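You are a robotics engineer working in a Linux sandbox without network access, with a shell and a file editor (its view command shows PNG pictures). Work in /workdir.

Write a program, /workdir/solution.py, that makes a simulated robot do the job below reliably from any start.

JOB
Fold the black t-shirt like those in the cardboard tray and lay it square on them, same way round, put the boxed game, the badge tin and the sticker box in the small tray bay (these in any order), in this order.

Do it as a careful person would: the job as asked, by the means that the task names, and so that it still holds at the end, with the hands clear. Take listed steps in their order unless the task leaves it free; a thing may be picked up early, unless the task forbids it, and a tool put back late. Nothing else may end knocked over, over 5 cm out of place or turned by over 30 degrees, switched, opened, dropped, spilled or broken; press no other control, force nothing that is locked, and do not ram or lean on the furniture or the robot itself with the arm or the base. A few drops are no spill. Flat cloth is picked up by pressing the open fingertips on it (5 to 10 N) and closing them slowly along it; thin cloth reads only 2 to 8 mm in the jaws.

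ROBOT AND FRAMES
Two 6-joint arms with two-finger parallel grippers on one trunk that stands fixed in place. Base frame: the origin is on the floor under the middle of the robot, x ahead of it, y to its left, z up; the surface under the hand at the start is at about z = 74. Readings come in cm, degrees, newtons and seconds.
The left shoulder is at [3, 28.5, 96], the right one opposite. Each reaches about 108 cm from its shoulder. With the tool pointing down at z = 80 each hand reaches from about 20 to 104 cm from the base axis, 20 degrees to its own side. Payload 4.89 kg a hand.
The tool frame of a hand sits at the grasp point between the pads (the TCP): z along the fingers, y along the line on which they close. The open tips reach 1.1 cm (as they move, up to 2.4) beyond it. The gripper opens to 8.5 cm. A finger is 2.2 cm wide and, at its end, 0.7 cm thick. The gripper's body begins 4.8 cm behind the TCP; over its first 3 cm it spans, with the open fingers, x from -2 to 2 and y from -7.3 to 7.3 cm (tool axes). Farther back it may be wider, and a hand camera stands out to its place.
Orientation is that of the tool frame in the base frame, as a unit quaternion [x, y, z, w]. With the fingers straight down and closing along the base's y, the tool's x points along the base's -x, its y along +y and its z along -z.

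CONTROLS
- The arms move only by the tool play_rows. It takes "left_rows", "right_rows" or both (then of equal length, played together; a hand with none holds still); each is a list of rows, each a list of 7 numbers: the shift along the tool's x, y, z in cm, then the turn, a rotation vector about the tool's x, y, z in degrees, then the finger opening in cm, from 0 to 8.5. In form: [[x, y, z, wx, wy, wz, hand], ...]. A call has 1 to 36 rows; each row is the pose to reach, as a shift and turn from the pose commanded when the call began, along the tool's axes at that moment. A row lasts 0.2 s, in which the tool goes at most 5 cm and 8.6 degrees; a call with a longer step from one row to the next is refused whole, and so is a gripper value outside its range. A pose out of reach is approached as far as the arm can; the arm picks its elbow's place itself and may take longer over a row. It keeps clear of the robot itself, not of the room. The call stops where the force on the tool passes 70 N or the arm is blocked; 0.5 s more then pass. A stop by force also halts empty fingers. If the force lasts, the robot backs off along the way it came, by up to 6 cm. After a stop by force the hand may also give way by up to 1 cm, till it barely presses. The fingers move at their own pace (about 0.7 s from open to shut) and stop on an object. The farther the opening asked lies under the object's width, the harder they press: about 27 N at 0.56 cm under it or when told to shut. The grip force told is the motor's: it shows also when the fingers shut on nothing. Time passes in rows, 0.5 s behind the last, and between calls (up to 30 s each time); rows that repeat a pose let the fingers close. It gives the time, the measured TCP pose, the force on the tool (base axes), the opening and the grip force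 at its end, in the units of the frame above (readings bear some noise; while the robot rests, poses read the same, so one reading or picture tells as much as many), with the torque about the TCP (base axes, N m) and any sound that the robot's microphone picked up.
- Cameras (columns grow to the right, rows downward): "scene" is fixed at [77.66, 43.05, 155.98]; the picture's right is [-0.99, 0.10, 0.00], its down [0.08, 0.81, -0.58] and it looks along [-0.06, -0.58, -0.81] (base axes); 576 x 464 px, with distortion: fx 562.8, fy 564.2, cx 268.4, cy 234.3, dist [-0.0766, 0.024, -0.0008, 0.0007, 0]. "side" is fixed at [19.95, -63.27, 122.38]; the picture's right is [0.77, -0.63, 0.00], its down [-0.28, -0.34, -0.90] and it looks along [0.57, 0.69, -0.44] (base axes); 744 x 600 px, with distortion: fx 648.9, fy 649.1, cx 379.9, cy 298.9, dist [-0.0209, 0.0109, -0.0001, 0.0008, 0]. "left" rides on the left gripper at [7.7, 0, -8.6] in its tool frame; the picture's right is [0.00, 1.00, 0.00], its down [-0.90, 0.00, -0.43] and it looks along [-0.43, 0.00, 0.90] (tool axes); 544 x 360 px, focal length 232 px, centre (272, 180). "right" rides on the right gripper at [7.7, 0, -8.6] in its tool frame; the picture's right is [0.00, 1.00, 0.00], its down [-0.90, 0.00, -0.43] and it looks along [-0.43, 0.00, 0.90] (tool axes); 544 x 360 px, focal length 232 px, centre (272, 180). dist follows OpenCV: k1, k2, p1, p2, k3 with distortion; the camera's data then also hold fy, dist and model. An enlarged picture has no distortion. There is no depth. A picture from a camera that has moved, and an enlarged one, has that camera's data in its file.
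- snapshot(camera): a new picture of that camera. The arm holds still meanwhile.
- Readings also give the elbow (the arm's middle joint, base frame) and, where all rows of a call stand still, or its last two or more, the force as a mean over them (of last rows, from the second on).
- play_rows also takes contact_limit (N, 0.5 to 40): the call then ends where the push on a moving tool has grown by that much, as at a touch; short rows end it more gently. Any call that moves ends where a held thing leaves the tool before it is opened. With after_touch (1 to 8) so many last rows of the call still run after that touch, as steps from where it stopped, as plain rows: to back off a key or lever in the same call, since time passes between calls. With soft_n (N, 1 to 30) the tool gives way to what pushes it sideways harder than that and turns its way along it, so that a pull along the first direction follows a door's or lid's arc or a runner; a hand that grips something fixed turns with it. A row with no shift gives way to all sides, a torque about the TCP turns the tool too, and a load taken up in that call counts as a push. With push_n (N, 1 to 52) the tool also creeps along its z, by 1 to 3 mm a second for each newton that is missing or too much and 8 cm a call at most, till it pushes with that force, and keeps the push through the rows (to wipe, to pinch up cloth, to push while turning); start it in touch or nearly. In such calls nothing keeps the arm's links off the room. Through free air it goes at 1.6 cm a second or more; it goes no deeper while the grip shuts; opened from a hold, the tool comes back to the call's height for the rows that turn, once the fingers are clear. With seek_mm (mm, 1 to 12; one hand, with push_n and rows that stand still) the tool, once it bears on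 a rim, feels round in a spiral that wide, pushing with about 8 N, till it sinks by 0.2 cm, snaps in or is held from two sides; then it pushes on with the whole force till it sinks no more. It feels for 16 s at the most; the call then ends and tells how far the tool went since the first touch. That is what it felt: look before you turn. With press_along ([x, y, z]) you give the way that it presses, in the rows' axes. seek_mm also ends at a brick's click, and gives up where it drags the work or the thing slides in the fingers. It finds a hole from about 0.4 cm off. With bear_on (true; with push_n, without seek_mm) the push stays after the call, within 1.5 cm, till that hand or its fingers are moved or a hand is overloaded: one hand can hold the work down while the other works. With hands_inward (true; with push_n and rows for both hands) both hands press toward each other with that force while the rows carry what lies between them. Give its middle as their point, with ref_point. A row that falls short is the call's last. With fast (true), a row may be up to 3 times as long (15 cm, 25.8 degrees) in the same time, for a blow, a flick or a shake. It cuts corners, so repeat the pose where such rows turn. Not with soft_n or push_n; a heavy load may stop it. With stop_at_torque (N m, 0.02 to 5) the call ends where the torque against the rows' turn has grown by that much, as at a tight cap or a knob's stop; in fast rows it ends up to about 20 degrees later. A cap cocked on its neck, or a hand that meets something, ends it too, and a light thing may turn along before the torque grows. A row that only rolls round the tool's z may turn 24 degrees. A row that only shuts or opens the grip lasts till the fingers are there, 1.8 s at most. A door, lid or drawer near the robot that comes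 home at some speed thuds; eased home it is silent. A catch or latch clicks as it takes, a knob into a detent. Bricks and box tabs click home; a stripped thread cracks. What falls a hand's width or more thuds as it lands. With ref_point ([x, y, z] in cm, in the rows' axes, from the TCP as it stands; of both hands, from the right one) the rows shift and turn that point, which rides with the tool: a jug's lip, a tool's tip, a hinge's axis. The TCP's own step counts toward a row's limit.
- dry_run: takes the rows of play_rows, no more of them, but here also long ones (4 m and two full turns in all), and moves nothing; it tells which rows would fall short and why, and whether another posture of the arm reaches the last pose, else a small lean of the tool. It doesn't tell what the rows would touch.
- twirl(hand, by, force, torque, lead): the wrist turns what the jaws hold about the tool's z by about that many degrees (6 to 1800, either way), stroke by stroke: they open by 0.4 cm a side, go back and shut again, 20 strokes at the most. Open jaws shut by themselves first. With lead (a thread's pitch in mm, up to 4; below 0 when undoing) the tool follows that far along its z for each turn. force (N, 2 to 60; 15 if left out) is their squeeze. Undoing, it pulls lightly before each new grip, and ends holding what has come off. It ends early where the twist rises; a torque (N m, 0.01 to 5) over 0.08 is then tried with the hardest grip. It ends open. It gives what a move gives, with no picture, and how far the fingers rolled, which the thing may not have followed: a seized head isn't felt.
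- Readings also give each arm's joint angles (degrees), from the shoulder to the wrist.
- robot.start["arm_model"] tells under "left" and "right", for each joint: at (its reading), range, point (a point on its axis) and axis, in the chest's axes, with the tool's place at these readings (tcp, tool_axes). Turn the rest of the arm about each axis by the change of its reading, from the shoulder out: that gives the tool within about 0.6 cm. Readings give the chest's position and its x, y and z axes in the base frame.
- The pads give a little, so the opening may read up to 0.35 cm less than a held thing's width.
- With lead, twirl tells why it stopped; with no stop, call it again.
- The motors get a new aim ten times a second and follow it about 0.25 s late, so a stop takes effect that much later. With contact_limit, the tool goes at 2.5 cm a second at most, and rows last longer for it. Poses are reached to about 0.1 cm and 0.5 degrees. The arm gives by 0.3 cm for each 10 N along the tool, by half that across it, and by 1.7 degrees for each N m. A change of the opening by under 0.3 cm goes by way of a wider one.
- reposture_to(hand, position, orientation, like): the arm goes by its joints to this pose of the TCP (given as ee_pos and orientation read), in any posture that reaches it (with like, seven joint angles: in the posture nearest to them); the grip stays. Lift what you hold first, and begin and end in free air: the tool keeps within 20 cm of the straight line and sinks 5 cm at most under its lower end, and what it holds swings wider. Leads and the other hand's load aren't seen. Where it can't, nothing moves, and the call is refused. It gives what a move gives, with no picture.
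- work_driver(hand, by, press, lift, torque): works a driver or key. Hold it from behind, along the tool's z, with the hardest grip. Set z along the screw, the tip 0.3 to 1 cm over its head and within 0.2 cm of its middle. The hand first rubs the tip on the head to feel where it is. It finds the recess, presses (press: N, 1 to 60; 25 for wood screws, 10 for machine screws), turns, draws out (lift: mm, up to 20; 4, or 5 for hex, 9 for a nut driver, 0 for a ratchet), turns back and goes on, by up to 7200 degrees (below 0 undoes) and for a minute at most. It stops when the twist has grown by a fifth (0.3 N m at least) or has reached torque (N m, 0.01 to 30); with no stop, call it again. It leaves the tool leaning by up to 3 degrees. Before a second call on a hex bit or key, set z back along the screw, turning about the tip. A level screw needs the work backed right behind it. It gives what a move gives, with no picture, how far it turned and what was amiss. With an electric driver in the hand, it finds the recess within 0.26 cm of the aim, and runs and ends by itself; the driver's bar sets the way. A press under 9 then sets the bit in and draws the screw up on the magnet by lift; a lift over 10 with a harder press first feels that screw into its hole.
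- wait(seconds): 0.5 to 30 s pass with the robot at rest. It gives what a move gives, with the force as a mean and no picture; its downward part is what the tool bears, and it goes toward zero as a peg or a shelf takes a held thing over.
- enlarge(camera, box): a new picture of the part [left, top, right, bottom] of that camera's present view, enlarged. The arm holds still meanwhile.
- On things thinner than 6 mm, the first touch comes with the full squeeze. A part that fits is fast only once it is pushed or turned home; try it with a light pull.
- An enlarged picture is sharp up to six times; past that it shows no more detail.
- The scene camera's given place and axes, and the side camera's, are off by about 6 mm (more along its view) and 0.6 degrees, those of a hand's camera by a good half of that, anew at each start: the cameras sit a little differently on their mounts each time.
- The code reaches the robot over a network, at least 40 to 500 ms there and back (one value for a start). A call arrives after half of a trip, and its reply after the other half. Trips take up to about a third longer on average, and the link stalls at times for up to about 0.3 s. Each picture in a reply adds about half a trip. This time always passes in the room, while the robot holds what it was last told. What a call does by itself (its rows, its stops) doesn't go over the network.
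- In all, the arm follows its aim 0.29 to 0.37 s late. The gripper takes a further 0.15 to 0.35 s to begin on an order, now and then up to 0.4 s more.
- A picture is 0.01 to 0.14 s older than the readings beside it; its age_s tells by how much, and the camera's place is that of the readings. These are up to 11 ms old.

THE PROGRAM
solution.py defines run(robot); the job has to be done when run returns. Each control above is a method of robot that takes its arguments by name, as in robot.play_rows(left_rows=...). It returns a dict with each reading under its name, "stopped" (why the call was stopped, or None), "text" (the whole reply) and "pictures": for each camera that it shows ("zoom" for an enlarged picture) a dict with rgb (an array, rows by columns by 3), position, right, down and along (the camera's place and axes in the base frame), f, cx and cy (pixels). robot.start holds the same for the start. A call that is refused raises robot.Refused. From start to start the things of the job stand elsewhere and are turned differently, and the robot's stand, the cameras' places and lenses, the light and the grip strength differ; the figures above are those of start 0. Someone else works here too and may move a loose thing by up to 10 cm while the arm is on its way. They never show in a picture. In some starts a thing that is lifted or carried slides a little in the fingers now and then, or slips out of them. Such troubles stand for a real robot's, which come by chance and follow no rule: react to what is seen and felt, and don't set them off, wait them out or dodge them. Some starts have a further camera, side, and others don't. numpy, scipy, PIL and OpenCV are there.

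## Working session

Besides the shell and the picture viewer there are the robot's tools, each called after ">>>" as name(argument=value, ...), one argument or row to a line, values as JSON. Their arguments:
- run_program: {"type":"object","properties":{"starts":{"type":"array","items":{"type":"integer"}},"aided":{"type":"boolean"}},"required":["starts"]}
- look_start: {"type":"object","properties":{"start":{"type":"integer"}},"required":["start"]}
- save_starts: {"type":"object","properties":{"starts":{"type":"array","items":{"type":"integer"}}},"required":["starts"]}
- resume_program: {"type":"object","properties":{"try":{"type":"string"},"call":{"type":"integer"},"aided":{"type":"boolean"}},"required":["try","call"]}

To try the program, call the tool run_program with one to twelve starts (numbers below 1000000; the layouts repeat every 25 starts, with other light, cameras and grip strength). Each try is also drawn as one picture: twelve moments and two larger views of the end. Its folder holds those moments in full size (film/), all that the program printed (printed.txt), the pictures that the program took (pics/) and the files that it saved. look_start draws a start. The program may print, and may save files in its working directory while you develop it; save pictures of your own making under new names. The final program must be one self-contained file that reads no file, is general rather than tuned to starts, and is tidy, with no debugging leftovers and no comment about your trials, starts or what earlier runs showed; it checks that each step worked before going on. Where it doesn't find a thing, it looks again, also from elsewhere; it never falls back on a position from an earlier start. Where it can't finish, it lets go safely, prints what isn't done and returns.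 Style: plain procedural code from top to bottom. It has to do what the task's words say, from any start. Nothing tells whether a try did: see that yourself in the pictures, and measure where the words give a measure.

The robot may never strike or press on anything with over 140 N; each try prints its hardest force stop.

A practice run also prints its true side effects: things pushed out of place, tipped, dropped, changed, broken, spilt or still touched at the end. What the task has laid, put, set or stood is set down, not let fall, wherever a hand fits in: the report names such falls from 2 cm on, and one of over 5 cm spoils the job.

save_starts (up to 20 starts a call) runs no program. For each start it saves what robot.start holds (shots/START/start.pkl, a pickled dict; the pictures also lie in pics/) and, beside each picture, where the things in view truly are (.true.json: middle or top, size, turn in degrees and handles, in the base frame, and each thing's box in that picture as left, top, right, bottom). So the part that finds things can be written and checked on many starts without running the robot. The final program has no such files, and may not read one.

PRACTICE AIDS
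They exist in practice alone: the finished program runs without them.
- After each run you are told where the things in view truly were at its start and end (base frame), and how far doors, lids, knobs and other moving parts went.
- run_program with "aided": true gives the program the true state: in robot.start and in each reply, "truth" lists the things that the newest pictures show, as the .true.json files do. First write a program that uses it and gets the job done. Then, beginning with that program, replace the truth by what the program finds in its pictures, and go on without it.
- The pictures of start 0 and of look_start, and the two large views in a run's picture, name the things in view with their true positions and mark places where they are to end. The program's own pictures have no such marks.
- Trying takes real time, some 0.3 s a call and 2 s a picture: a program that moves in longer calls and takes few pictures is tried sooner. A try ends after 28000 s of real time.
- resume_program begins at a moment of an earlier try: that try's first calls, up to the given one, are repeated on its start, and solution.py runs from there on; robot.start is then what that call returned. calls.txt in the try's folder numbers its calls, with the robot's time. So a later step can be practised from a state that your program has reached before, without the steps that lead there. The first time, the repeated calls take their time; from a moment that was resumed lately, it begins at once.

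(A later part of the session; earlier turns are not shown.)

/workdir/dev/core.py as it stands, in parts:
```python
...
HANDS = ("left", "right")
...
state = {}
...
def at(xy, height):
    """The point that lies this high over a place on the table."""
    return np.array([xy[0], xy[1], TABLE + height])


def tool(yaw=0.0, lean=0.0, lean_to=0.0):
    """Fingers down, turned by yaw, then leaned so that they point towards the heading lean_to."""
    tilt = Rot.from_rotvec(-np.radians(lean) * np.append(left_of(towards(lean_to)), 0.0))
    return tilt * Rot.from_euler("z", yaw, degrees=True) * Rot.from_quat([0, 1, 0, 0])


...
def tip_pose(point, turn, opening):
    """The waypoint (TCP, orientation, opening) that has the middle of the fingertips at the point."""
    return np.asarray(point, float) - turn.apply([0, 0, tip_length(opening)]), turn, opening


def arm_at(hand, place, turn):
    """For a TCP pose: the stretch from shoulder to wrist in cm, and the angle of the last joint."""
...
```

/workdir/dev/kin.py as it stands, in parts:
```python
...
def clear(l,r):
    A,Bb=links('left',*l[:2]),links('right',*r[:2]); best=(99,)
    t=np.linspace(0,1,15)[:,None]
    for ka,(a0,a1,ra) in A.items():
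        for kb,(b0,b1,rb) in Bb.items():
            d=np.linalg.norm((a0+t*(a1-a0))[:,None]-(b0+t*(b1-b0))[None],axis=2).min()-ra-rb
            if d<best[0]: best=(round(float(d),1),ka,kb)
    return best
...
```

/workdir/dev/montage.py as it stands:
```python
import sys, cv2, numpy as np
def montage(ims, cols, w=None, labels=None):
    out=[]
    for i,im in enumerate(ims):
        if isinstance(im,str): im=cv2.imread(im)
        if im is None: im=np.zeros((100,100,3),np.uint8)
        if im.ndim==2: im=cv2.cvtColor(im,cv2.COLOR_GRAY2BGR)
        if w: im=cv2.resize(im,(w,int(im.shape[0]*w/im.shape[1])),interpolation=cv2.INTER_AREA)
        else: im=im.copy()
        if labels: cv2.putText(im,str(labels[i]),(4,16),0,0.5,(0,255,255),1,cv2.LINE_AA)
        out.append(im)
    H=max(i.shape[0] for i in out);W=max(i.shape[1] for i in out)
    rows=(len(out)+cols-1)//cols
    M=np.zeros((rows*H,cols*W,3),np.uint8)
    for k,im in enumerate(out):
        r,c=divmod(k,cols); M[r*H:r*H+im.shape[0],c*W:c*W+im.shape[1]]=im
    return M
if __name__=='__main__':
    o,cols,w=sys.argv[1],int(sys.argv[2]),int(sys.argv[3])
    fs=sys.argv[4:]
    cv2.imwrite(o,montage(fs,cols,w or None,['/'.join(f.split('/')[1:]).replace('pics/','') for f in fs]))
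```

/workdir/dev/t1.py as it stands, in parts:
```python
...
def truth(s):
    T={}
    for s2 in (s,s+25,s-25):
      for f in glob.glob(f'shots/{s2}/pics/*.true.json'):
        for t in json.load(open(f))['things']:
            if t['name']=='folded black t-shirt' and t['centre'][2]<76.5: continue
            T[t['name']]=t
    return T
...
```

```bash
cd /workdir && cat dev/show.py && ls runs/007_start0 runs/007_start21 && cut -c1-260 runs/007_start0/log.txt | tail -42
```

```text
import sys,glob,pickle,cv2,numpy as np
sys.path.insert(0,'/workdir/dev')
from montage import montage
o,cols,w=sys.argv[1],int(sys.argv[2]),int(sys.argv[3])
lut=(255*(np.arange(256)/255)**0.7).astype(np.uint8)
ims=[];L=[]
for pat in sys.argv[4:]:
    for f in sorted(glob.glob('/workdir/runs/'+pat)):
        if f.endswith('pkl'): im=np.ascontiguousarray(pickle.load(open(f,'rb'))['rgb'][...,::-1])
        else: im=cv2.imread(f)
        ims.append(lut[im]); L.append(f.split('runs/')[1][:-4].replace('start','s'))
cv2.imwrite('/workdir/view/'+o+'.png',montage(ims,cols,w or None,L))
runs/007_start0:
calls.txt
d01_heap.pkl
d02_spread.pkl
d03_laid.pkl
d04_fold.pkl
d05_fold.pkl
d06_fold.pkl
d07_hang_scene.png
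d08_hang_side.png
d09_end.pkl
film
film.png
log.txt
pics
printed.txt
solution.py

runs/007_start21:
calls.txt
d01_heap.pkl
d02_spread.pkl
d03_laid.pkl
d04_fold.pkl
d05_fold.pkl
d06_fold.pkl
d07_fold.pkl
d08_hang_scene.png
d09_hang_side.png
d10_end.pkl
film
film.png
log.txt
pics
printed.txt
solution.py
[lay] t=61.3 real=508 n=20 l:[70.0, -25.7, 1.2] e0.2 F[-0.4, 0.1, -0.1] w0.28 g26.8 r:[70.1, -54.5, 0.5] e0.3 F[-0.1, -0.2, 0.3] w0.24 g26.6 
[let_go] t=63.7 real=525 n=4 l:[71.5, -25.5, 8.6] e0.2 F[0.1, -1.1, 0.2] w3.02 g0.0 r:[71.5, -54.6, 8.3] e0.2 F[-0.1, 0.5, -0.5] w3.05 g0.1 
[look] t=65.9 real=528 n=7 r:[53.6, -40.0, 59.0] e0.3 F[0.6, -0.9, -0.3] w8.51 g0.1 l:[47.7, 9.7, 38.3] e0.5 F[0.4, 0.1, 0.4] w4.01 g0.1 
   TRUE [[71.6, -25.2, 74.6], [71.2, -56.6, 74.8], [39.9, -60.7, 74.1], [39.7, -23.5, 74.1]] [29.4, -40.9, 74.3] 0.95 77.4
hem ([70.7, -41.7, 178.0], 0.19)
neck [27.25, -41.33, 177.33] 0.17 [70.7, -41.67, 179.55] 43.45
fold 1 33.95 19.5 8.6
[pinch] t=68.3 real=530 n=7 r:[36.6, -60.5, 8.2] e0.3 F[1.0, -0.2, -0.1] w3.47 g0.0 
[pinch] t=69.6 real=535 n=3 r:[36.6, -60.6, 0.8] e0.1 F[-0.1, -1.1, 1.0] w3.47 g0.2 
[pinch] t=72.6 real=561 n=9 r:[36.7, -59.1, 0.2] e0.4 F[1.1, -3.5, 5.4] w0.22 g26.1 
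[fold_over] t=75.8 real=587 n=12 r:[36.7, -41.6, 1.0] e0.3 F[-0.2, 0.3, 1.0] w0.22 g26.6 
[let_go] t=77.8 real=600 n=4 r:[36.8, -39.8, 8.7] e0.2 F[0.5, 0.0, -0.3] w2.54 g0.0 
[look] t=80.0 real=605 n=7 r:[54.0, -39.8, 58.8] e0.3 F[-0.6, -0.4, 1.1] w8.49 g0.1 
   TRUE [[71.6, -25.2, 74.6], [70.4, -54.0, 75.9], [40.4, -42.7, 75.8], [39.7, -23.5, 74.1]] [29.4, -40.8, 74.2] 0.79 77.8
fold 1 2.0 13.25 2.35
[pinch] t=82.2 real=608 n=6 r:[67.9, -53.8, 7.5] e1.2 F[-0.5, -0.2, 1.1] w3.45 g0.0 
[pinch] t=83.6 real=613 n=3 r:[68.9, -55.1, 1.2] e0.6 F[0.2, -0.7, 0.7] w3.45 g0.0 
[pinch] t=86.6 real=635 n=9 r:[69.0, -53.5, 0.4] e0.7 F[-0.6, -1.8, 4.6] w0.22 g26.8 
[fold_over] t=88.9 real=653 n=8 r:[68.7, -48.2, 1.0] e0.2 F[-1.5, 0.5, 2.0] w0.22 g26.7 
[let_go] t=90.9 real=667 n=4 r:[68.7, -46.2, 8.6] e0.1 F[-0.5, -0.8, -0.2] w2.47 g0.1 
[look] t=93.1 real=671 n=7 r:[54.0, -39.9, 59.0] e0.2 F[-0.1, -0.2, 1.1] w8.52 g0.1 
   TRUE [[71.6, -25.2, 74.6], [70.4, -48.4, 76.1], [41.0, -42.8, 75.8], [39.7, -23.5, 74.1]] [29.4, -40.8, 74.2] 0.78 77.9
fold -1 33.95 19.0 8.1
fold -1 2.0 16.0 5.1
[pinch] t=95.3 real=674 n=6 l:[37.0, -23.1, 7.7] e0.5 F[0.0, -0.3, 0.3] w3.47 g0.0 r:[68.2, -25.5, 8.1] e0.7 F[0.0, -0.4, 0.3] w3.51 g0.2 
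[pinch] t=96.7 real=678 n=3 l:[37.0, -22.3, 0.9] e0.4 F[-0.5, 0.2, -0.3] w3.47 g0.1 r:[68.7, -25.9, 0.6] e0.4 F[-0.6, -0.2, 0.2] w3.51 g0.1 
[pinch] t=99.7 real=704 n=9 l:[37.2, -23.9, 0.3] e0.5 F[0.3, 3.0, 7.1] w0.44 g4.4 r:[68.9, -27.4, 0.2] e0.3 F[0.4, 2.7, 6.3] w0.25 g6.7 
[pinch] t=102.2 real=729 n=4 l:[37.2, -23.9, 0.3] e0.2 F[-0.5, 1.0, 2.8] w0.44 g3.7 r:[68.9, -27.6, 0.3] e0.2 F[-0.3, 1.0, -0.3] w0.22 g26.5 
[fold_over] t=105.0 real=757 n=10 l:[36.9, -40.5, 1.1] e0.1 F[0.2, 0.0, 0.7] w0.44 g4.2 r:[68.7, -37.7, 1.0] e0.2 F[-1.0, 0.4, 1.0] w0.22 g27.3 
[let_go] t=107.2 real=776 n=4 l:[36.8, -42.4, 8.7] e0.1 F[0.3, -0.1, 0.4] w2.51 g0.1 r:[68.4, -39.7, 8.5] e0.3 F[0.0, -1.3, 0.3] w2.55 g0.1 
[look] t=109.8 real=780 n=8 r:[54.0, -40.1, 58.9] e0.1 F[-0.6, -0.3, 0.6] w8.52 g0.1 l:[48.3, 9.7, 37.8] e0.5 F[0.1, 0.6, 0.2] w4.05 g0.1 
   TRUE [[70.9, -38.8, 76.0], [70.5, -48.6, 76.1], [41.1, -43.0, 75.8], [38.3, -38.6, 75.7]] [29.4, -40.8, 74.2] 0.55 77.9
neck [27.44, -41.32, 177.05] 0.18
[pinch] t=112.3 real=783 n=7 l:[30.1, -32.2, 9.4] e2.4 F[0.1, 0.1, 1.1] w3.52 g0.0 r:[30.2, -48.5, 10.0] e2.1 F[-0.5, -0.6, 0.8] w3.56 g0.0 left hand out of reach, approached as far as the arm can: row 7 (row 7: the arm would meet the other arm; short by 2.4 c
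[pinch] t=113.6 real=785 n=4 l:[29.9, -33.0, 5.0] e4.3 F[0.6, -0.8, 0.0] w3.52 g0.1 r:[30.1, -48.6, 6.2] e5.3 F[0.3, -0.3, 0.6] w3.56 g0.0 right hand out of reach, approached as far as the arm can: row 2 (row 2: the arm would meet the robot's body; short by 0.
[pinch] t=116.6 real=788 n=9 l:[31.7, -33.7, 3.8] e1.3 F[0.2, -0.2, 0.5] w0.0 g19.3 r:[31.7, -48.5, 5.1] e0.9 F[0.2, -0.4, -0.4] w0.0 g20.1 
[both] t=124.0 real=795 n=33 l:[52.4, 6.3, 49.1] e0.2 F[-0.4, -0.3, 0.8] w0.0 g18.7 r:[53.2, -8.0, 49.1] e0.1 F[-0.4, -0.1, 0.5] w0.0 g19.8 
   TRUE [[70.9, -38.8, 76.0], [70.5, -48.6, 76.1], [41.1, -43.0, 75.8], [38.3, -38.6, 75.7]] [29.4, -40.8, 74.2] 0.55 77.9
[both] t=130.6 real=804 n=27 l:[51.0, 6.4, 6.4] e0.2 F[-0.7, -0.5, -0.2] w0.0 g19.4 r:[51.8, -8.2, 6.3] e0.2 F[0.7, -0.5, 0.5] w0.0 g19.3 
[let_go] t=133.0 real=806 n=4 l:[52.7, 6.5, 13.9] e0.2 F[-0.6, -0.1, -0.4] w2.49 g0.1 r:[53.2, -8.2, 13.8] e0.2 F[0.3, 0.6, -0.2] w2.48 g0.0 
[run] t=135.1 real=808 n=7 l:[49.9, -1.3, 33.0] e0.1 F[-0.6, 0.2, 0.3] w8.52 g0.1 r:[50.2, -34.8, 29.1] e0.3 F[-0.1, -0.3, 0.1] w8.49 g0.2 
   TRUE [[70.9, -38.8, 76.0], [70.5, -48.6, 76.1], [41.1, -43.0, 75.8], [38.3, -38.6, 75.7]] [29.4, -40.8, 74.2] 0.55 77.9
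```

```bash
cd /workdir && python3 dev/show.py a 5 390 '007_start13/d0[3-7]*.pkl' '007_start16/d0[3-7]*.pkl' '007_start21/d0[3-7]*.pkl' '007_start10/d0[3-7]*.pkl' '007_start0/d0[3-6]*.pkl'; for s in 0 13 16 10 21 14 17 2 19 3 22 20; do echo == $s; grep -E "out of reach|left the tool|stopped" runs/007_start$s/log.txt | sed -E 's/ real=[0-9]+//; s/ F\[[^]]*\]//g; s/hand out of reach, approached as far as the arm can/OOR/g' | cut -c1-230 | head -4; done
```

```text
== 0
[pinch] t=112.3 n=7 l:[30.1, -32.2, 9.4] e2.4 w3.52 g0.0 r:[30.2, -48.5, 10.0] e2.1 w3.56 g0.0 left OOR: row 7 (row 7: the arm would meet the other arm; short by 2.4 cm and 4.0 degrees) | right OOR: row 7 (row 7: the arm would mee
[pinch] t=113.6 n=4 l:[29.9, -33.0, 5.0] e4.3 w3.52 g0.1 r:[30.1, -48.6, 6.2] e5.3 w3.56 g0.0 right OOR: row 2 (row 2: the arm would meet the robot's body; short by 0.6 cm and 0.0 degrees)
== 13
[spread] t=25.4 n=17 l:[31.4, -11.0, 39.7] e0.3 w0.34 g30.7 r:[75.3, -10.9, 40.1] e0.7 w0.42 g30.7 stopped in row 17 (left hand): the force on the tool changed by as much as was asked; the commanded pose now lies on the row's line
[pinch] t=132.3 n=3 l:[30.6, -20.2, 5.5] e4.6 w3.52 g0.1 r:[29.7, -35.2, 6.2] e5.3 w3.47 g0.1 right OOR: row 1 (row 1: the arm would meet the robot's body; short by 0.4 cm and 0.0 degrees)
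== 16
[pinch] t=122.1 n=3 l:[29.9, -27.8, 5.7] e4.8 w3.53 g0.1 r:[29.7, -42.3, 7.6] e6.7 w3.52 g0.1 right OOR: row 1 (row 1: the arm would meet the robot's body; short by 1.9 cm and 0.0 degrees)
== 10
[pinch] t=130.6 n=7 l:[30.7, -34.4, 9.2] e1.9 w3.48 g0.1 r:[30.5, -50.6, 9.3] e1.4 w3.52 g0.0 left OOR: row 7 (row 7: the arm would meet the other arm; short by 2.3 cm and 4.0 degrees) | right OOR: row 7 (row 7: the arm would meet
[pinch] t=131.8 n=3 l:[31.0, -35.4, 3.7] e2.8 w3.48 g0.1 r:[30.2, -50.4, 5.0] e4.1 w3.52 g0.1 right OOR: row 2 (row 2: the arm would meet the robot's body; short by 1.2 cm and 0.0 degrees)
== 21
[both] t=139.7 n=35 l:[58.1, 27.7, 48.8] e0.4 w0.16 g37.7 r:[57.6, 9.9, 48.9] e3.5 w0.2 g37.6 right OOR: row 30 (row 30: joint 3 at its end (1 is at the shoulder); short by 3.6 cm and 0.0 degrees)
== 14
[pinch] t=116.6 n=3 l:[31.5, -29.4, 3.3] e2.4 w3.47 g0.0 r:[31.3, -43.6, 5.3] e4.4 w3.46 g0.0 right OOR: row 2 (row 2: the arm would meet the robot's body; short by 1.8 cm and 0.0 degrees)
== 17
[spread] t=26.1 n=18 l:[29.4, -20.9, 39.7] e0.2 w0.37 g33.5 r:[74.0, -21.1, 40.2] e0.2 w0.33 g33.4 stopped in row 18 (left hand): the force on the tool changed by as much as was asked; the commanded pose now lies on the row's line
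[pinch] t=124.7 n=3 l:[30.2, -32.3, 5.9] e5.0 w3.55 g0.0 r:[29.7, -46.6, 7.2] e6.3 w3.56 g0.1 right OOR: row 1 (row 1: the arm would meet the robot's body; short by 1.4 cm and 0.0 degrees)
== 2
[pinch] t=126.9 n=3 l:[30.5, -33.5, 3.3] e2.4 w3.5 g0.1 r:[30.5, -47.8, 5.8] e4.9 w3.54 g0.1 right OOR: row 2 (row 2: the arm would meet the robot's body; short by 2.5 cm and 0.0 degrees)
== 19
[pinch] t=120.9 n=7 l:[31.6, -34.6, 11.1] e5.9 w3.5 g0.1 r:[32.0, -52.9, 11.9] e4.4 w3.51 g0.1 left OOR: row 7 (row 7: the arm would meet the other arm; short by 6.2 cm and 9.0 degrees) | right OOR: row 7 (row 7: the arm would mee
[pinch] t=121.9 n=4 l:[31.6, -34.8, 10.7] e11.0 w3.5 g0.1 r:[31.8, -53.0, 11.0] e10.3 w3.51 g0.1 left OOR: row 1 (row 1: the arm would meet the other arm; short by 2.4 cm and 2.0 degrees) | right OOR: row 1 (row 1: the arm would m
== 3
[pinch] t=138.4 n=3 l:[31.3, -26.2, 5.7] e4.9 w3.49 g0.1 r:[29.5, -41.1, 7.6] e6.7 w3.48 g0.2 right OOR: row 1 (row 1: the arm would meet the robot's body; short by 2.1 cm and 0.0 degrees)
== 22
[pinch] t=107.8 n=3 l:[30.2, -24.4, 5.3] e4.4 w3.52 g0.0 r:[30.0, -38.7, 6.9] e6.0 w3.55 g0.0 right OOR: row 1 (row 1: the arm would meet the robot's body; short by 1.1 cm and 0.0 degrees)
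== 20
[spread] t=25.1 n=17 l:[31.2, -11.1, 39.7] e0.3 w0.2 g43.6 r:[75.6, -10.9, 40.0] e0.4 w0.37 g43.6 stopped in row 17 (left hand): the force on the tool changed by as much as was asked; the commanded pose now lies on the row's line,
[pinch] t=110.9 n=3 l:[30.8, -21.1, 3.2] e2.3 w3.48 g0.0 r:[30.4, -35.5, 5.8] e4.9 w3.48 g0.1 right OOR: row 2 (row 2: the arm would meet the robot's body; short by 2.5 cm and 0.0 degrees)
```

View /workdir/view/a.png

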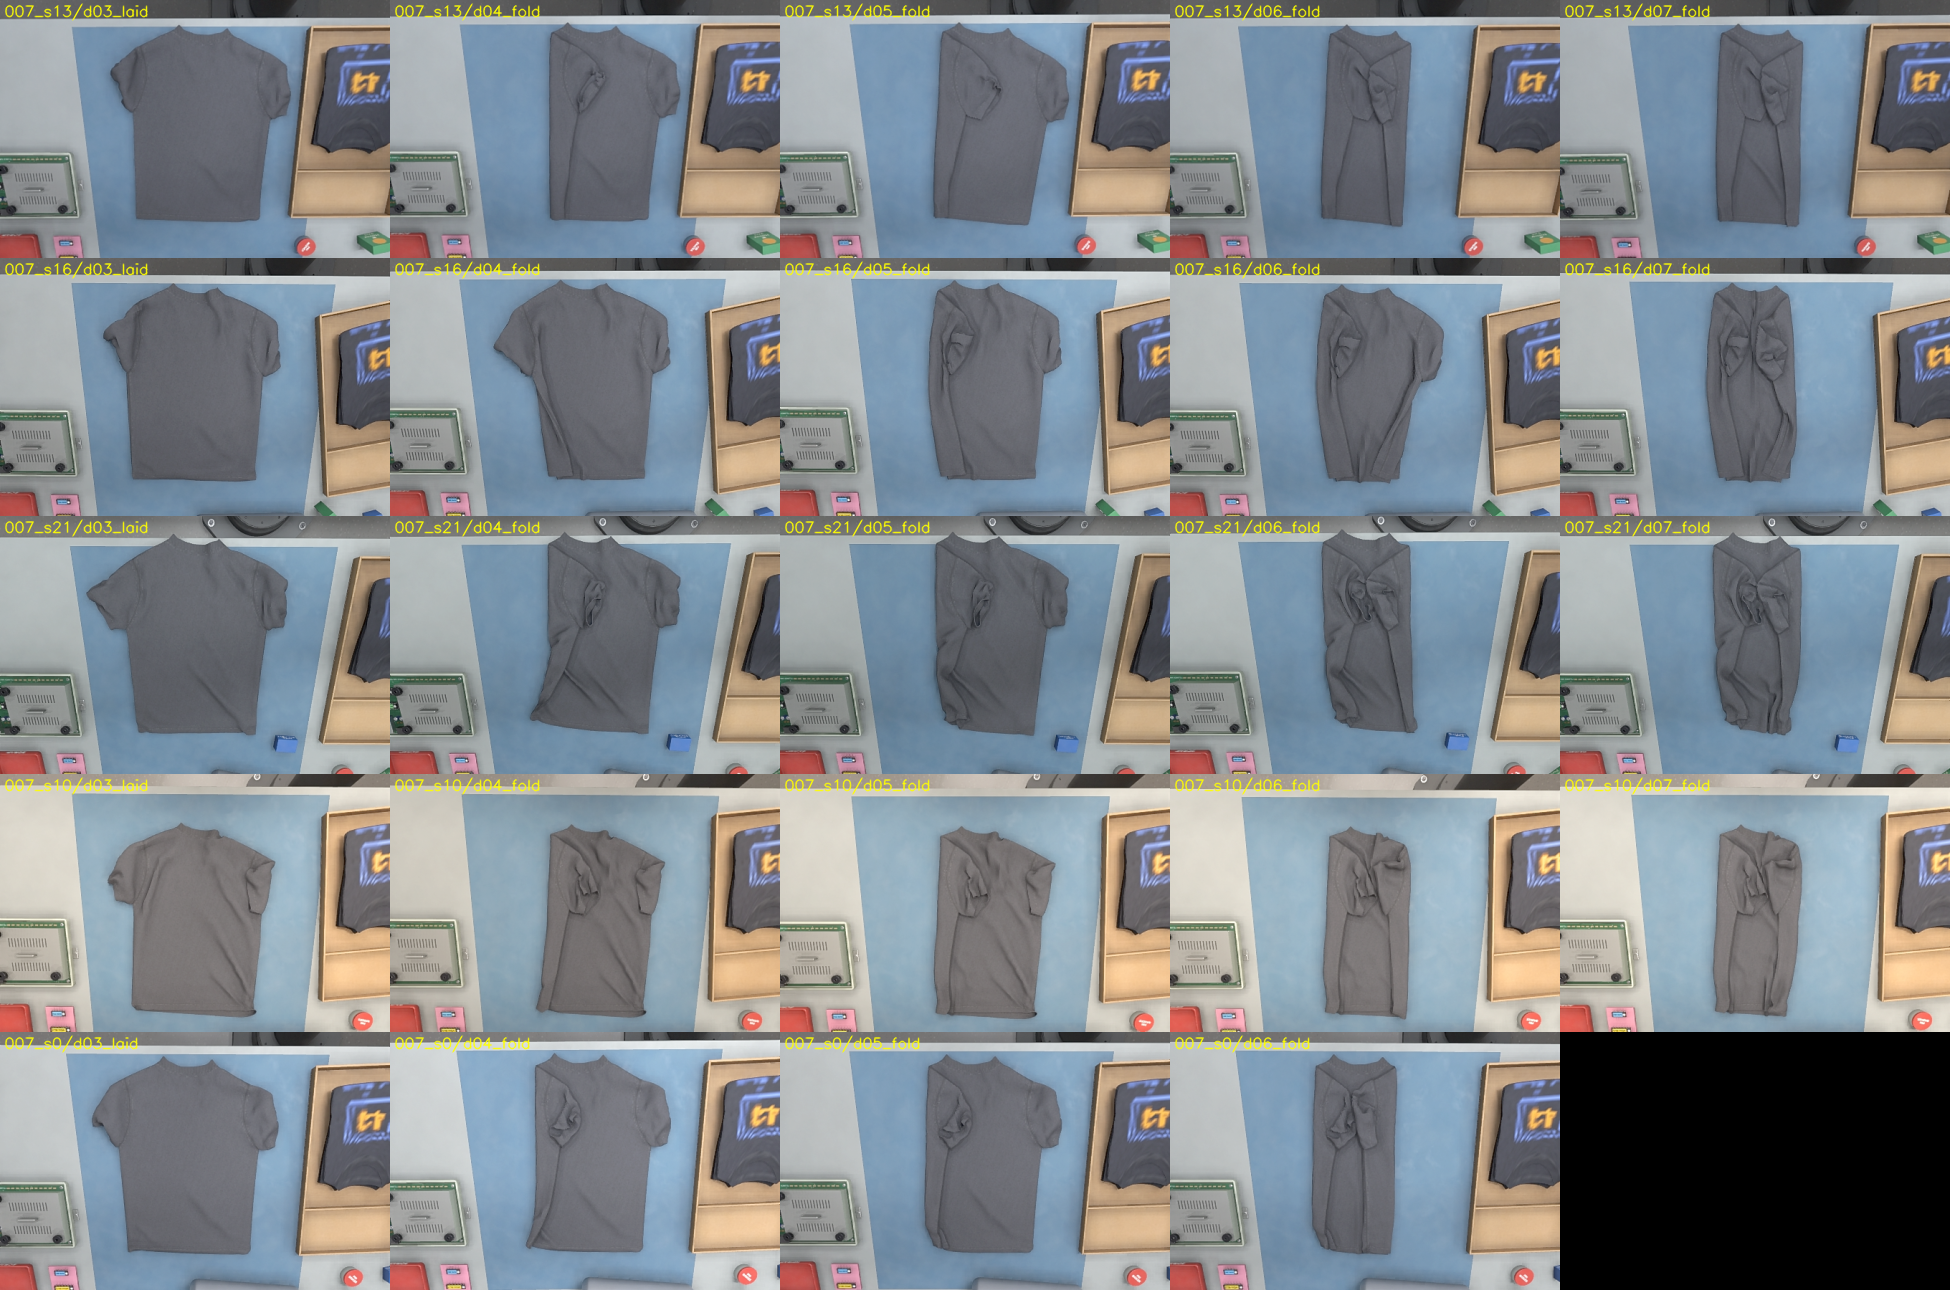

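```bash
cd /workdir && python3 dev/show.py a 5 390 '007_start14/d0[3-7]*.pkl' '007_start17/d0[3-7]*.pkl' '007_start3/d0[3-7]*.pkl' '007_start22/d0[3-6]*.pkl' '007_start19/d03*.pkl' '007_start20/d0[3-6]*.pkl' '007_start2/d03*.pkl'; python3 dev/show.py b 3 600 '007_start21/d08*' '007_start21/d09*' '007_start21/d10*'; cat dev/kin.py dev/mock.py dev/t2.py
```

```text
import pickle, numpy as np
exec(open('/workdir/dev/core.py').read()); exec(open('/workdir/dev/dbg.py').read())
class R: start=pickle.load(open('/workdir/shots/0/start.pkl','rb'))
set_up(R)
def links(hand, place, turn):
    side = 1 if hand == "left" else -1
    B=state['base'][hand]
    along, across = turn.apply([0, 0, 1]), turn.apply([1, 0, 0])
    wrist = place - 24.2 * along - B
    out = towards(heading(wrist) + side * np.degrees(np.arcsin(min(1.0, 13.4 / np.linalg.norm(wrist[:2])))))
    n = np.append(left_of(out), 0.0); o=np.append(out,0)
    link = unit(np.cross(along, n)); j = wrist - 10.0 * link
    r,z=j@o,j[2]; d=min(np.hypot(r,z),81.6)
    a=np.arctan2(z,r)+np.arccos((42.5**2+d*d-39.2**2)/(2*42.5*d))
    e=42.5*(np.cos(a)*o+np.sin(a)*np.array([0,0,1.]))
    i=-side*n
    w1=r*o+[0,0,z]+0.7*i
    y=turn.apply([0,1,0])
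    L={'sh':(0*i,13.8*i,6.5),'up':(13.8*i,13.8*i+e,5.5),'el':(13.8*i+e,e,6),'fo':(e+.7*i,w1,4.2),'w1':(w1,j,4.2),'w2':(j,wrist,4.2),'w3':(wrist,place-B-8*along,4.2),
       'fi':(place-B-8*along,place-B+1*along,1.5),'kn':(place-B-6*along-5*y,place-B-6*along+5*y,2),'cam':(place-B-9*along,place-B-9.5*along+8*across,2.5)}
    return {k:(a+B,b+B,r) for k,(a,b,r) in L.items()}
def clear(l,r):
    A,Bb=links('left',*l[:2]),links('right',*r[:2]); best=(99,)
    t=np.linspace(0,1,15)[:,None]
    for ka,(a0,a1,ra) in A.items():
        for kb,(b0,b1,rb) in Bb.items():
            d=np.linalg.norm((a0+t*(a1-a0))[:,None]-(b0+t*(b1-b0))[None],axis=2).min()-ra-rb
            if d<best[0]: best=(round(float(d),1),ka,kb)
    return best
if __name__=='__main__':
    print(arm_at('left',np.array([48.01,-0.07,92.16]),tool(0,25,180)), 'j7=24.9', np.sqrt(42.5**2+39.2**2+2*42.5*39.2*np.cos(np.radians(84.3))))
    print(arm_at('right',np.array([56.78,-38.58,112.07]),tool(0,25,180)), 'j7=-8.6', np.sqrt(42.5**2+39.2**2+2*42.5*39.2*np.cos(np.radians(72.8))))
    for y in (0,90,150,-170): print(y, arm_at('right',np.array([56.78,-38.58,112.07]),tool(y)), np.degrees(lean_and_yaw('right',np.array([56.78,-38.58,112.07]),tool(y,20,30))))
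    for xl,xr,y,z,lean in [(28,72,-20,45,0),(28,72,-35,20,20),(28,72,-52,3,20),(28,72,-52,3,45),(33,70,-52,3,45),(33,70,-56,3,45),(36,70,-56,3,45),(36,70,-56,3,60),(33,70,-45,3,45)]:
        l=tip_pose(at((xl,y),z),tool(0,lean,-90),0); r=tip_pose(at((xr,y),z),tool(150),0)
        print(xl,xr,y,z,lean,np.round(arm_at('left',*l[:2])),np.round(arm_at('right',*r[:2])),clear(l,r))
    print('regrasp')
    for pl,pr,yl,yr in [((36,-22),(66,-22),0,150),((66,-22),(36,-22),-180,0),((66,-30),(36,-22),-180,0),((36,-30),(66,-22),0,150)]:
      for z in (0,25,48):
        l=tip_pose(at(pl,z),reaching_tool('left',at(pl,z),yl),0); r=tip_pose(at(pr,z),reaching_tool('right',at(pr,z),yr),0)
        print(pl,pr,z,np.round(arm_at('left',*l[:2])),np.round(arm_at('right',*r[:2])),clear(l,r), np.round(np.degrees(np.arccos(-l[1].apply([0,0,1])[2]))))
    print('lay')
    for x,z,yc in [(22,48,-45),(22,48,-35),(30,38,-45),(45,22,-45),(67,1,-45),(72,1,-45)]:
        pl,pr=(x,yc+15),(x,yc-15)
        l=tip_pose(at(pl,z),reaching_tool('left',at(pl,z),-90),0); r=tip_pose(at(pr,z),reaching_tool('right',at(pr,z),90),0)
        print(pl,pr,z,np.round(arm_at('left',*l[:2])),np.round(arm_at('right',*r[:2])),clear(l,r), np.round(np.degrees(np.arccos(-l[1].apply([0,0,1])[2]))))
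import pickle, numpy as np
from scipy.spatial.transform import Rotation as Rot
import kin
class Refused(Exception): pass
class Mock:
    Refused=Refused
    def __init__(s, start=0):
        s.start=pickle.load(open(f'/workdir/shots/{start}/start.pkl','rb')); s.r=dict(s.start); s.span=44; s.verbose=True
    def play_rows(s, left_rows=None, right_rows=None, fast=False, contact_limit=None, **k):
        rows={'left':left_rows,'right':right_rows}; n=len(left_rows or right_rows); assert n<=36
        P0={h:(np.array(s.r[h+'_ee_pos']),Rot.from_quat(s.r[h+'_orientation'])) for h in rows}; P=dict(P0)
        worst=(99,); st={h:[] for h in rows}; r=dict(s.r); r['stopped']=None
        for i in range(n):
            for h in rows:
                if rows[h]:
                    w=rows[h][i]; q=(P0[h][0]+P0[h][1].apply(w[:3]),P0[h][1]*Rot.from_rotvec(w[3:6],degrees=True))
                    d=np.linalg.norm(q[0]-P[h][0]); a=np.degrees((P[h][1].inv()*q[1]).magnitude())
                    assert d<=5*(3 if fast else 1) and a<=8.6*(3 if fast else 1),(d,a)
                    P[h]=q; r[h+'_width']=max(w[6],0.35)
                st[h].append(kin.arm_at(h,*P[h]))
            c=kin.clear(P['left'],P['right'])
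            if c[0]<worst[0]: worst=c+(i,)
            if contact_limit and left_rows and right_rows and np.linalg.norm(P['left'][0]-P['right'][0])>s.span: r['stopped']='force'; break
        for h in rows: r[h+'_ee_pos']=P[h][0].tolist(); r[h+'_orientation']=P[h][1].as_quat().tolist(); r[h+'_finger_force']=20
        r['t']=round(r['t']+0.2*n+0.8,1); s.r=r
        import sys
        f=sys._getframe(2); nm=f.f_code.co_name+'<'+f.f_back.f_code.co_name
        if s.verbose: print(f"{nm:26s} t={r['t']:5.1f} n={n:2d}",worst,*[f"{h[0]}: st {min(x[0] for x in st[h]):.0f}..{max(x[0] for x in st[h]):.1f} roll {max(abs(x[1]) for x in st[h]):.0f}" for h in rows])
        s.hist=getattr(s,'hist',[])+[(nm,worst,{h:(min(x[0] for x in st[h]),max(x[0] for x in st[h]),max(abs(x[1]) for x in st[h])) for h in rows})]
        return r
    def enlarge(s,**k): return {'pictures':{'zoom':None}}
    def snapshot(s,camera): return {'pictures':s.start['pictures']}
import sys,os,pickle; sys.path.insert(0,'/workdir/dev'); os.chdir('/workdir')
exec(open('/workdir/dev/t1.py').read().split("if __name")[0])
from mock import Mock
exec(open('/workdir/solution.py').read())
for s in map(int,sys.argv[1:]):
    os.chdir('/workdir'); _D.update(truth(s)); os.makedirs('/tmp/m',exist_ok=True); os.chdir('/tmp/m'); open('log.txt','w')
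    r=Mock(s); P=[pickle.load(open(f'/workdir/runs/006_start{s}/{n}.pkl','rb')) for n in ('d01_heap','d05_spread','d07_laid')]
    r.enlarge=lambda **k: {'pictures':{'zoom':P.pop(0) if len(P)>1 else P[0]}}
    run(r); os.system("grep -v '^\\[' log.txt | grep -v TRUE")
```

View /workdir/view/a.png

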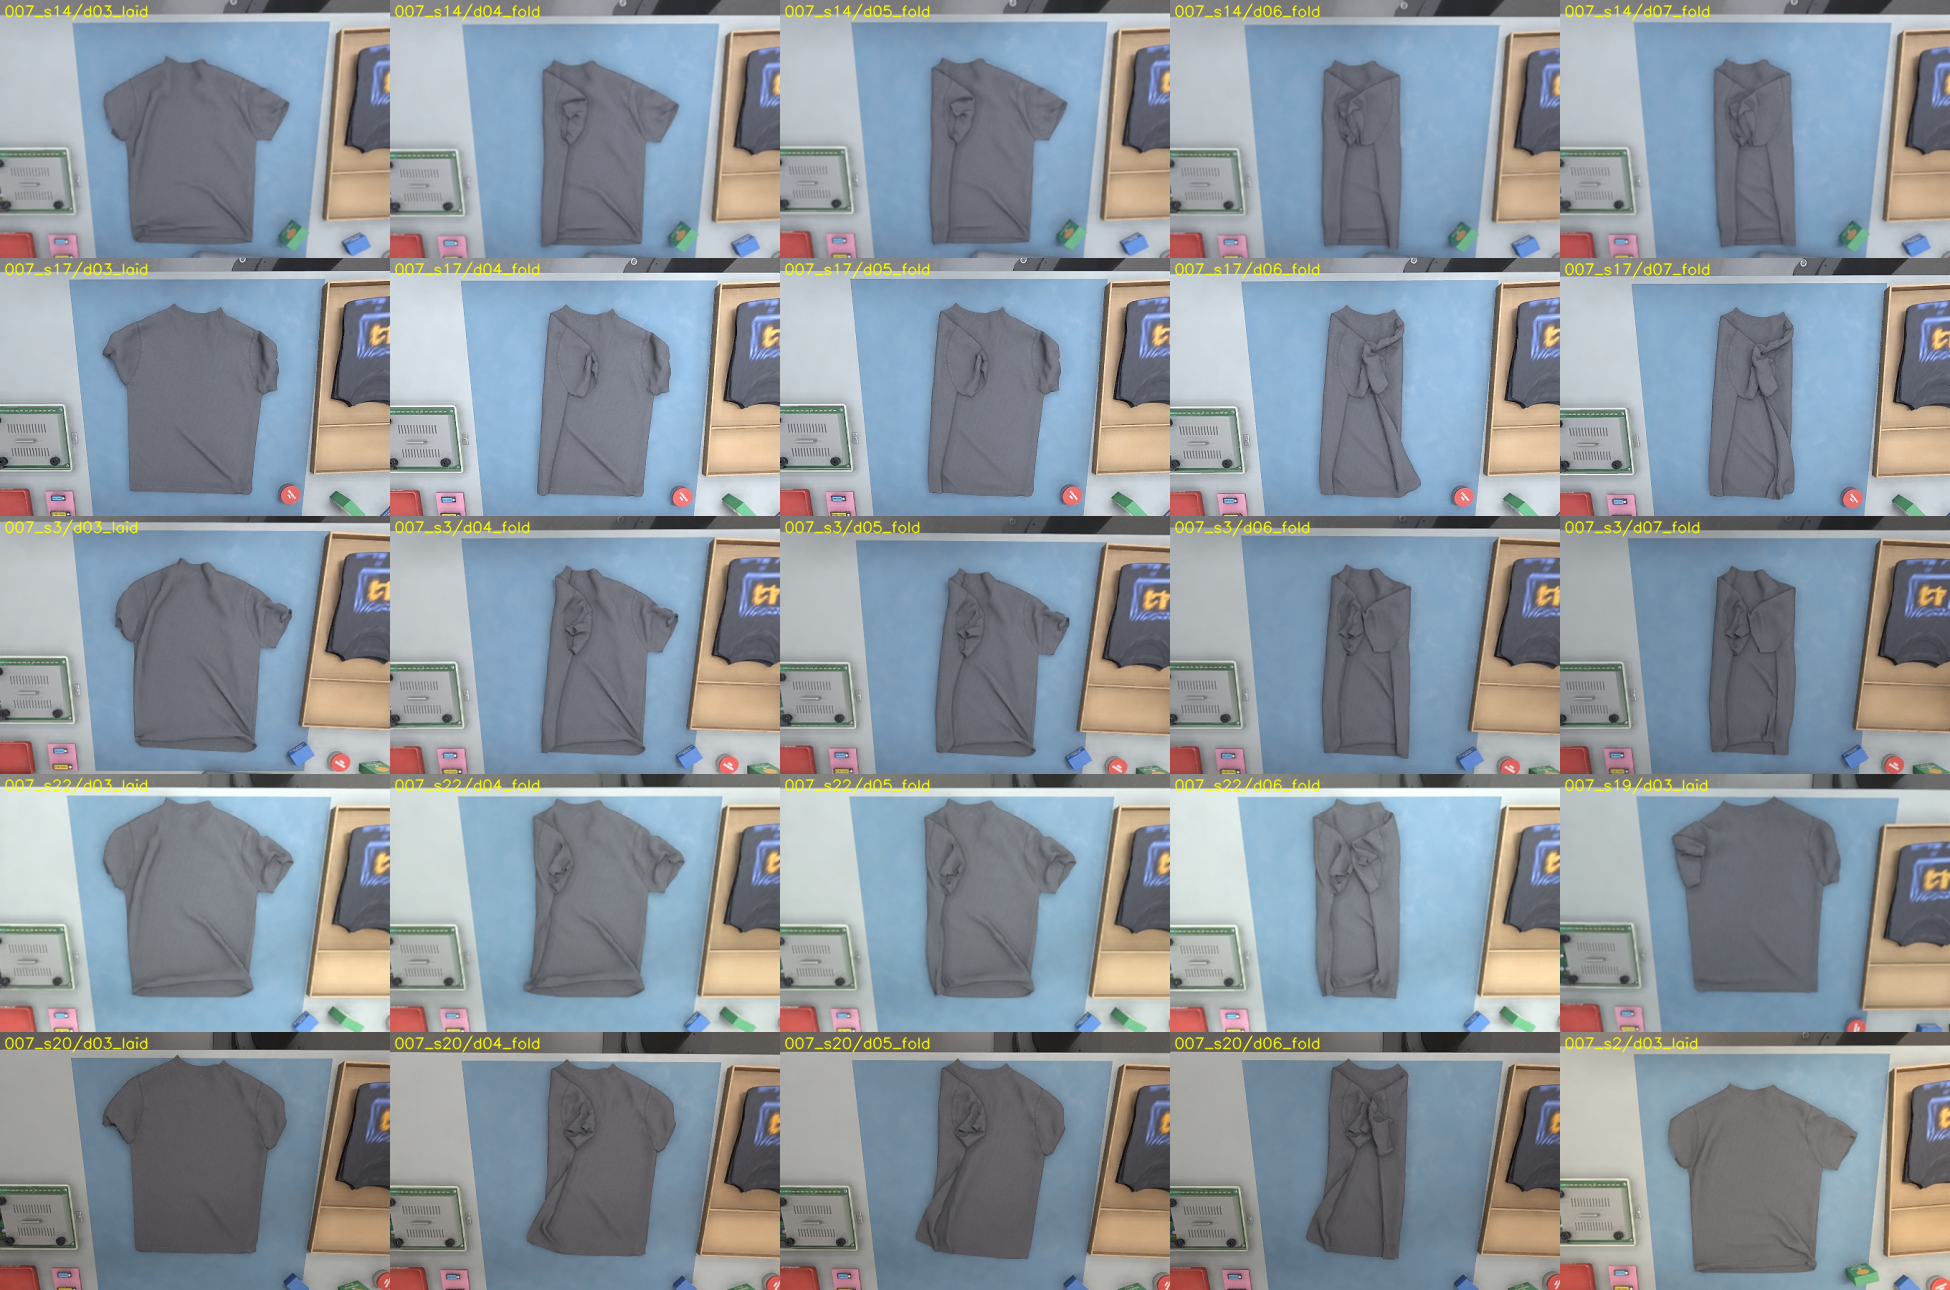

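View /workdir/view/b.png

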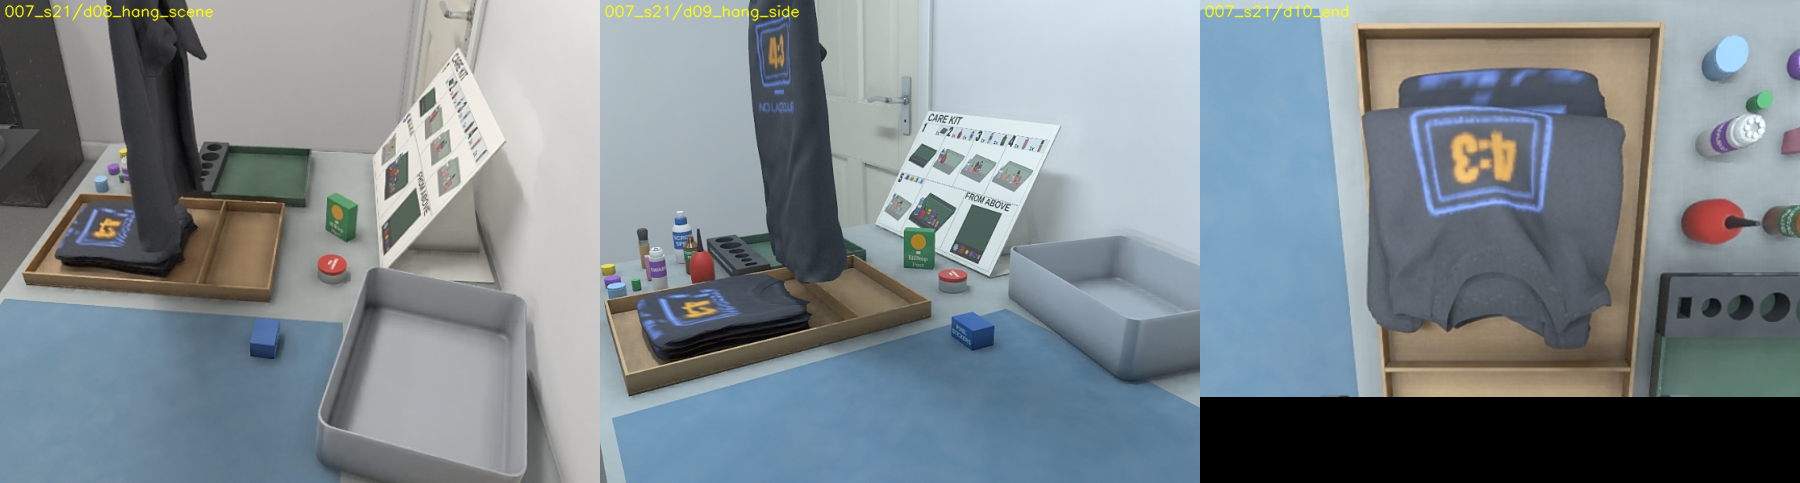

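```bash
cd /workdir && cat dev/t1.py && cat > /tmp/a.py <<'E'
import sys; sys.path.insert(0,'/workdir/dev')
from kin import *
print({h:state['now']['arm_model'][h]['range'] for h in HANDS})
for pl,pr in [((29.9,-33,5),(30.1,-48.6,6.2)),((30.6,-20.2,5.5),(29.7,-35.2,6.2)),((29.9,-27.8,5.7),(29.7,-42.3,7.6)),((31.5,-29.4,3.3),(31.3,-43.6,5.3)),((30.1,-32.2,9.4),(30.2,-48.5,10)),((30.7,-34.4,9.2),(30.5,-50.6,9.3)),((31.6,-34.6,11.1),(32,-52.9,11.9))]:
    l=tip_pose(at(pl,pl[2]),tool(-90,24,-90),3.5); r=tip_pose(at(pr,pr[2]),tool(90),3.5)
    print(np.round(arm_at('right',*r[:2]),1),clear(l,r))
exec(open('/workdir/dev/t1.py').read().split("if __name")[0])
for s in range(25):
    T=truth(s); off=np.round(np.array(T['care caddy']['centre'][:2])-(62.6,32))
    f=lambda n:(np.round(T[n]['centre'][:2]).astype(int).tolist(),int(T[n]['yaw'])) if n in T else None
    print(s,off,'tray',f('stall tray'),'tub',f('grey washing tub'),'G',f('boxed game'),'T',f('badge tin')[0],'S',f('sticker box'))
print(T.get('grey washing tub'),T['stall tray'],T['small tray bay'],T['folded black t-shirt'],T.get('care kit leaflet'))
E
python3 /tmp/a.py
```

```text
import pickle, json, glob, sys
sys.path.insert(0,'dev')
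from montage import montage
for f in ('core','dbg','vis'): exec(open(f'/workdir/dev/{f}.py').read())
def truth(s):
    T={}
    for s2 in (s,s+25,s-25):
      for f in glob.glob(f'shots/{s2}/pics/*.true.json'):
        for t in json.load(open(f))['things']:
            if t['name']=='folded black t-shirt' and t['centre'][2]<76.5: continue
            T[t['name']]=t
    return T
if __name__=='__main__':
  ims=[]
  for s in range(40):
    d=pickle.load(open(f'shots/{s}/start.pkl','rb')); T=truth(s)
    off=np.array(T['care caddy']['centre'][:2])-[62.6,32]
    im,ok=plan_view(d['pictures']['right'])
    c=np.array(T['black t-shirt']['centre'][:2])
    def col(p,r=2):
        m=(np.linalg.norm(GRID-p,axis=2)<r)&ok
        return np.median(im[m],axis=0).astype(int).tolist() if m.any() else None
    tub=T.get('grey washing tub'); tb=''
    if tub:
        u=towards(tub['yaw']); P=np.array([np.array(tub['centre'][:2])+a*u*tub['size'][0]/2+b*left_of(u)*tub['size'][1]/2 for a in(-1,1) for b in (-1,1)])
        P=P[np.argsort(P[:,0])[:2]]; P=P[np.argsort(P[:,1])]
        tb=(np.round(P-off,1).tolist())
    print(s,np.round(off),'mat',col(off+[62,-35]),'shirt',col(c,4),'tub',tb, d['pictures']['right']['f'])
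    if s<20: ims.append(d['pictures']['right']['rgb'][...,::-1])
  cv2.imwrite('view/a.png',montage(ims,5,380,range(40)))
{'left': [[-170.0, 170.0], [-95.0, 112.0], [0.0, 0.0], [2.0, 164.0], [-66.0, 273.0], [-170.0, 170.0], [-175.0, 175.0]], 'right': [[-170.0, 170.0], [-95.0, 112.0], [0.0, 0.0], [2.0, 164.0], [-66.0, 273.0], [-170.0, 170.0], [-175.0, 175.0]]}
[  15.4 -137.7] (4.5, 'w3', 'sh')
[  15.1 -106.9] (10.8, 'w3', 'w3')
[  15.4 -125.2] (6.9, 'kn', 'sh')
[  15.1 -125.5] (8.9, 'w3', 'sh')
[  18.3 -137.4] (2.5, 'kn', 'sh')
[  18.4 -140.4] (2.2, 'kn', 'sh')
[  22.  -141.1] (2.1, 'kn', 'sh')
0 [0. 0.] tray ([50, -1], -88) tub None G ([85, 2], 88) T [78, 3] S ([77, 14], 102)
1 [-5.  5.] tray ([46, 4], -93) tub None G ([76, 15], 145) T [73, -9] S ([79, 7], 27)
2 [-5.  0.] tray ([46, 4], -85) tub ([92, -18], -90) G ([72, -14], -75) T [76, 8] S ([76, 0], 46)
3 [-5.  5.] tray ([45, 5], -92) tub None G ([76, 12], 97) T [75, 3] S ([73, -8], 125)
4 [ 5. 15.] tray ([59, 20], -87) tub None G ([87, 3], -90) T [86, 30] S ([78, -1], -21)
5 [-5.  5.] tray ([44, 11], -88) tub ([92, -16], -90) G ([74, 1], 176) T [71, 16] S ([72, -7], 143)
6 [-5.  5.] tray ([46, 7], -97) tub ([87, -16], -99) G ([72, 14], -86) T [78, 13] S ([75, 4], -170)
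7 [ 0. -5.] tray None tub ([96, -26], -89) G ([84, -6], 85) T [82, 13] S ([78, -14], -145)
8 [-5.  5.] tray ([43, 6], -91) tub ([85, -23], -119) G ([76, 4], -136) T [78, 24] S ([69, 20], 72)
9 [-5.  5.] tray ([44, 11], -88) tub ([92, -14], -87) G ([70, 16], -45) T [79, 7] S ([74, -1], -130)
10 [-5. -5.] tray ([46, -2], -85) tub None G ([80, -1], -74) T [73, -2] S ([74, 12], -10)
11 [-5.  0.] tray ([44, 2], -93) tub ([88, -23], -94) G ([76, 22], -77) T [72, 9] S ([70, -3], -102)
12 [ 5. 15.] tray ([56, 16], -94) tub None G ([81, 16], -64) T [84, 2] S ([87, 27], 45)
13 [ 0. 10.] tray ([49, 7], -90) tub None G ([76, 16], -77) T [78, -1] S ([82, 30], -42)
14 [-5.  5.] tray ([45, 10], -88) tub ([88, -21], -96) G ([69, -11], -36) T [77, 17] S ([73, 6], 120)
15 [-5. -5.] tray ([44, -6], -91) tub None G ([78, 15], 170) T [78, 3] S ([74, -17], 29)
16 [0. 5.] tray ([52, 7], -79) tub None G ([79, 0], 44) T [82, 25] S ([82, 13], -162)
17 [-5.  0.] tray ([44, 2], -88) tub ([90, -24], -89) G ([73, -1], -133) T [71, -15] S ([77, 13], -39)
18 [-5.  5.] tray ([48, 4], -92) tub ([92, -11], -91) G ([78, 20], -165) T [79, 11] S ([74, -4], -66)
19 [ 0. -5.] tray ([53, -6], -89) tub None G ([80, 10], -74) T [80, -19] S ([81, 1], 90)
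20 [ 0. 10.] tray ([50, 13], -92) tub None G ([81, 12], 111) T [78, 21] S ([80, -3], -132)
21 [ 5. 15.] tray ([55, 21], -90) tub None G ([87, 28], 137) T [86, 16] S ([77, -1], -94)
22 [ 0. 10.] tray ([50, 12], -90) tub None G ([77, 9], -119) T [79, 25] S ([79, 0], -38)
23 [ 0. -5.] tray ([50, -2], -88) tub None G ([78, 13], -176) T [77, -9] S ([73, -24], 11)
24 [0. 0.] tray ([50, 2], -85) tub None G ([84, 16], 72) T [80, 7] S ([77, -2], -70)
None {'name': 'stall tray', 'centre': [50.4, 1.8, 75.4], 'size': [25.6, 42.0, 2.8], 'yaw': -85.0, 'tilt': 0, 'foot_top_z': [74.0, 76.8], 'box': [14, 0, 247, 226]} {'name': 'small tray bay', 'top': [65.4, 3.2, 74.4], 'size': [24.6, 11.0], 'yaw': -85.0} {'name': 'folded black t-shirt', 'centre': [44.2, 0.7, 77.5], 'size': [18.9, 22.9, 2.1], 'yaw': -83.0, 'tilt': 0, 'foot_top_z': [76.5, 78.6], 'box': [34, 0, 202, 146]} None
```

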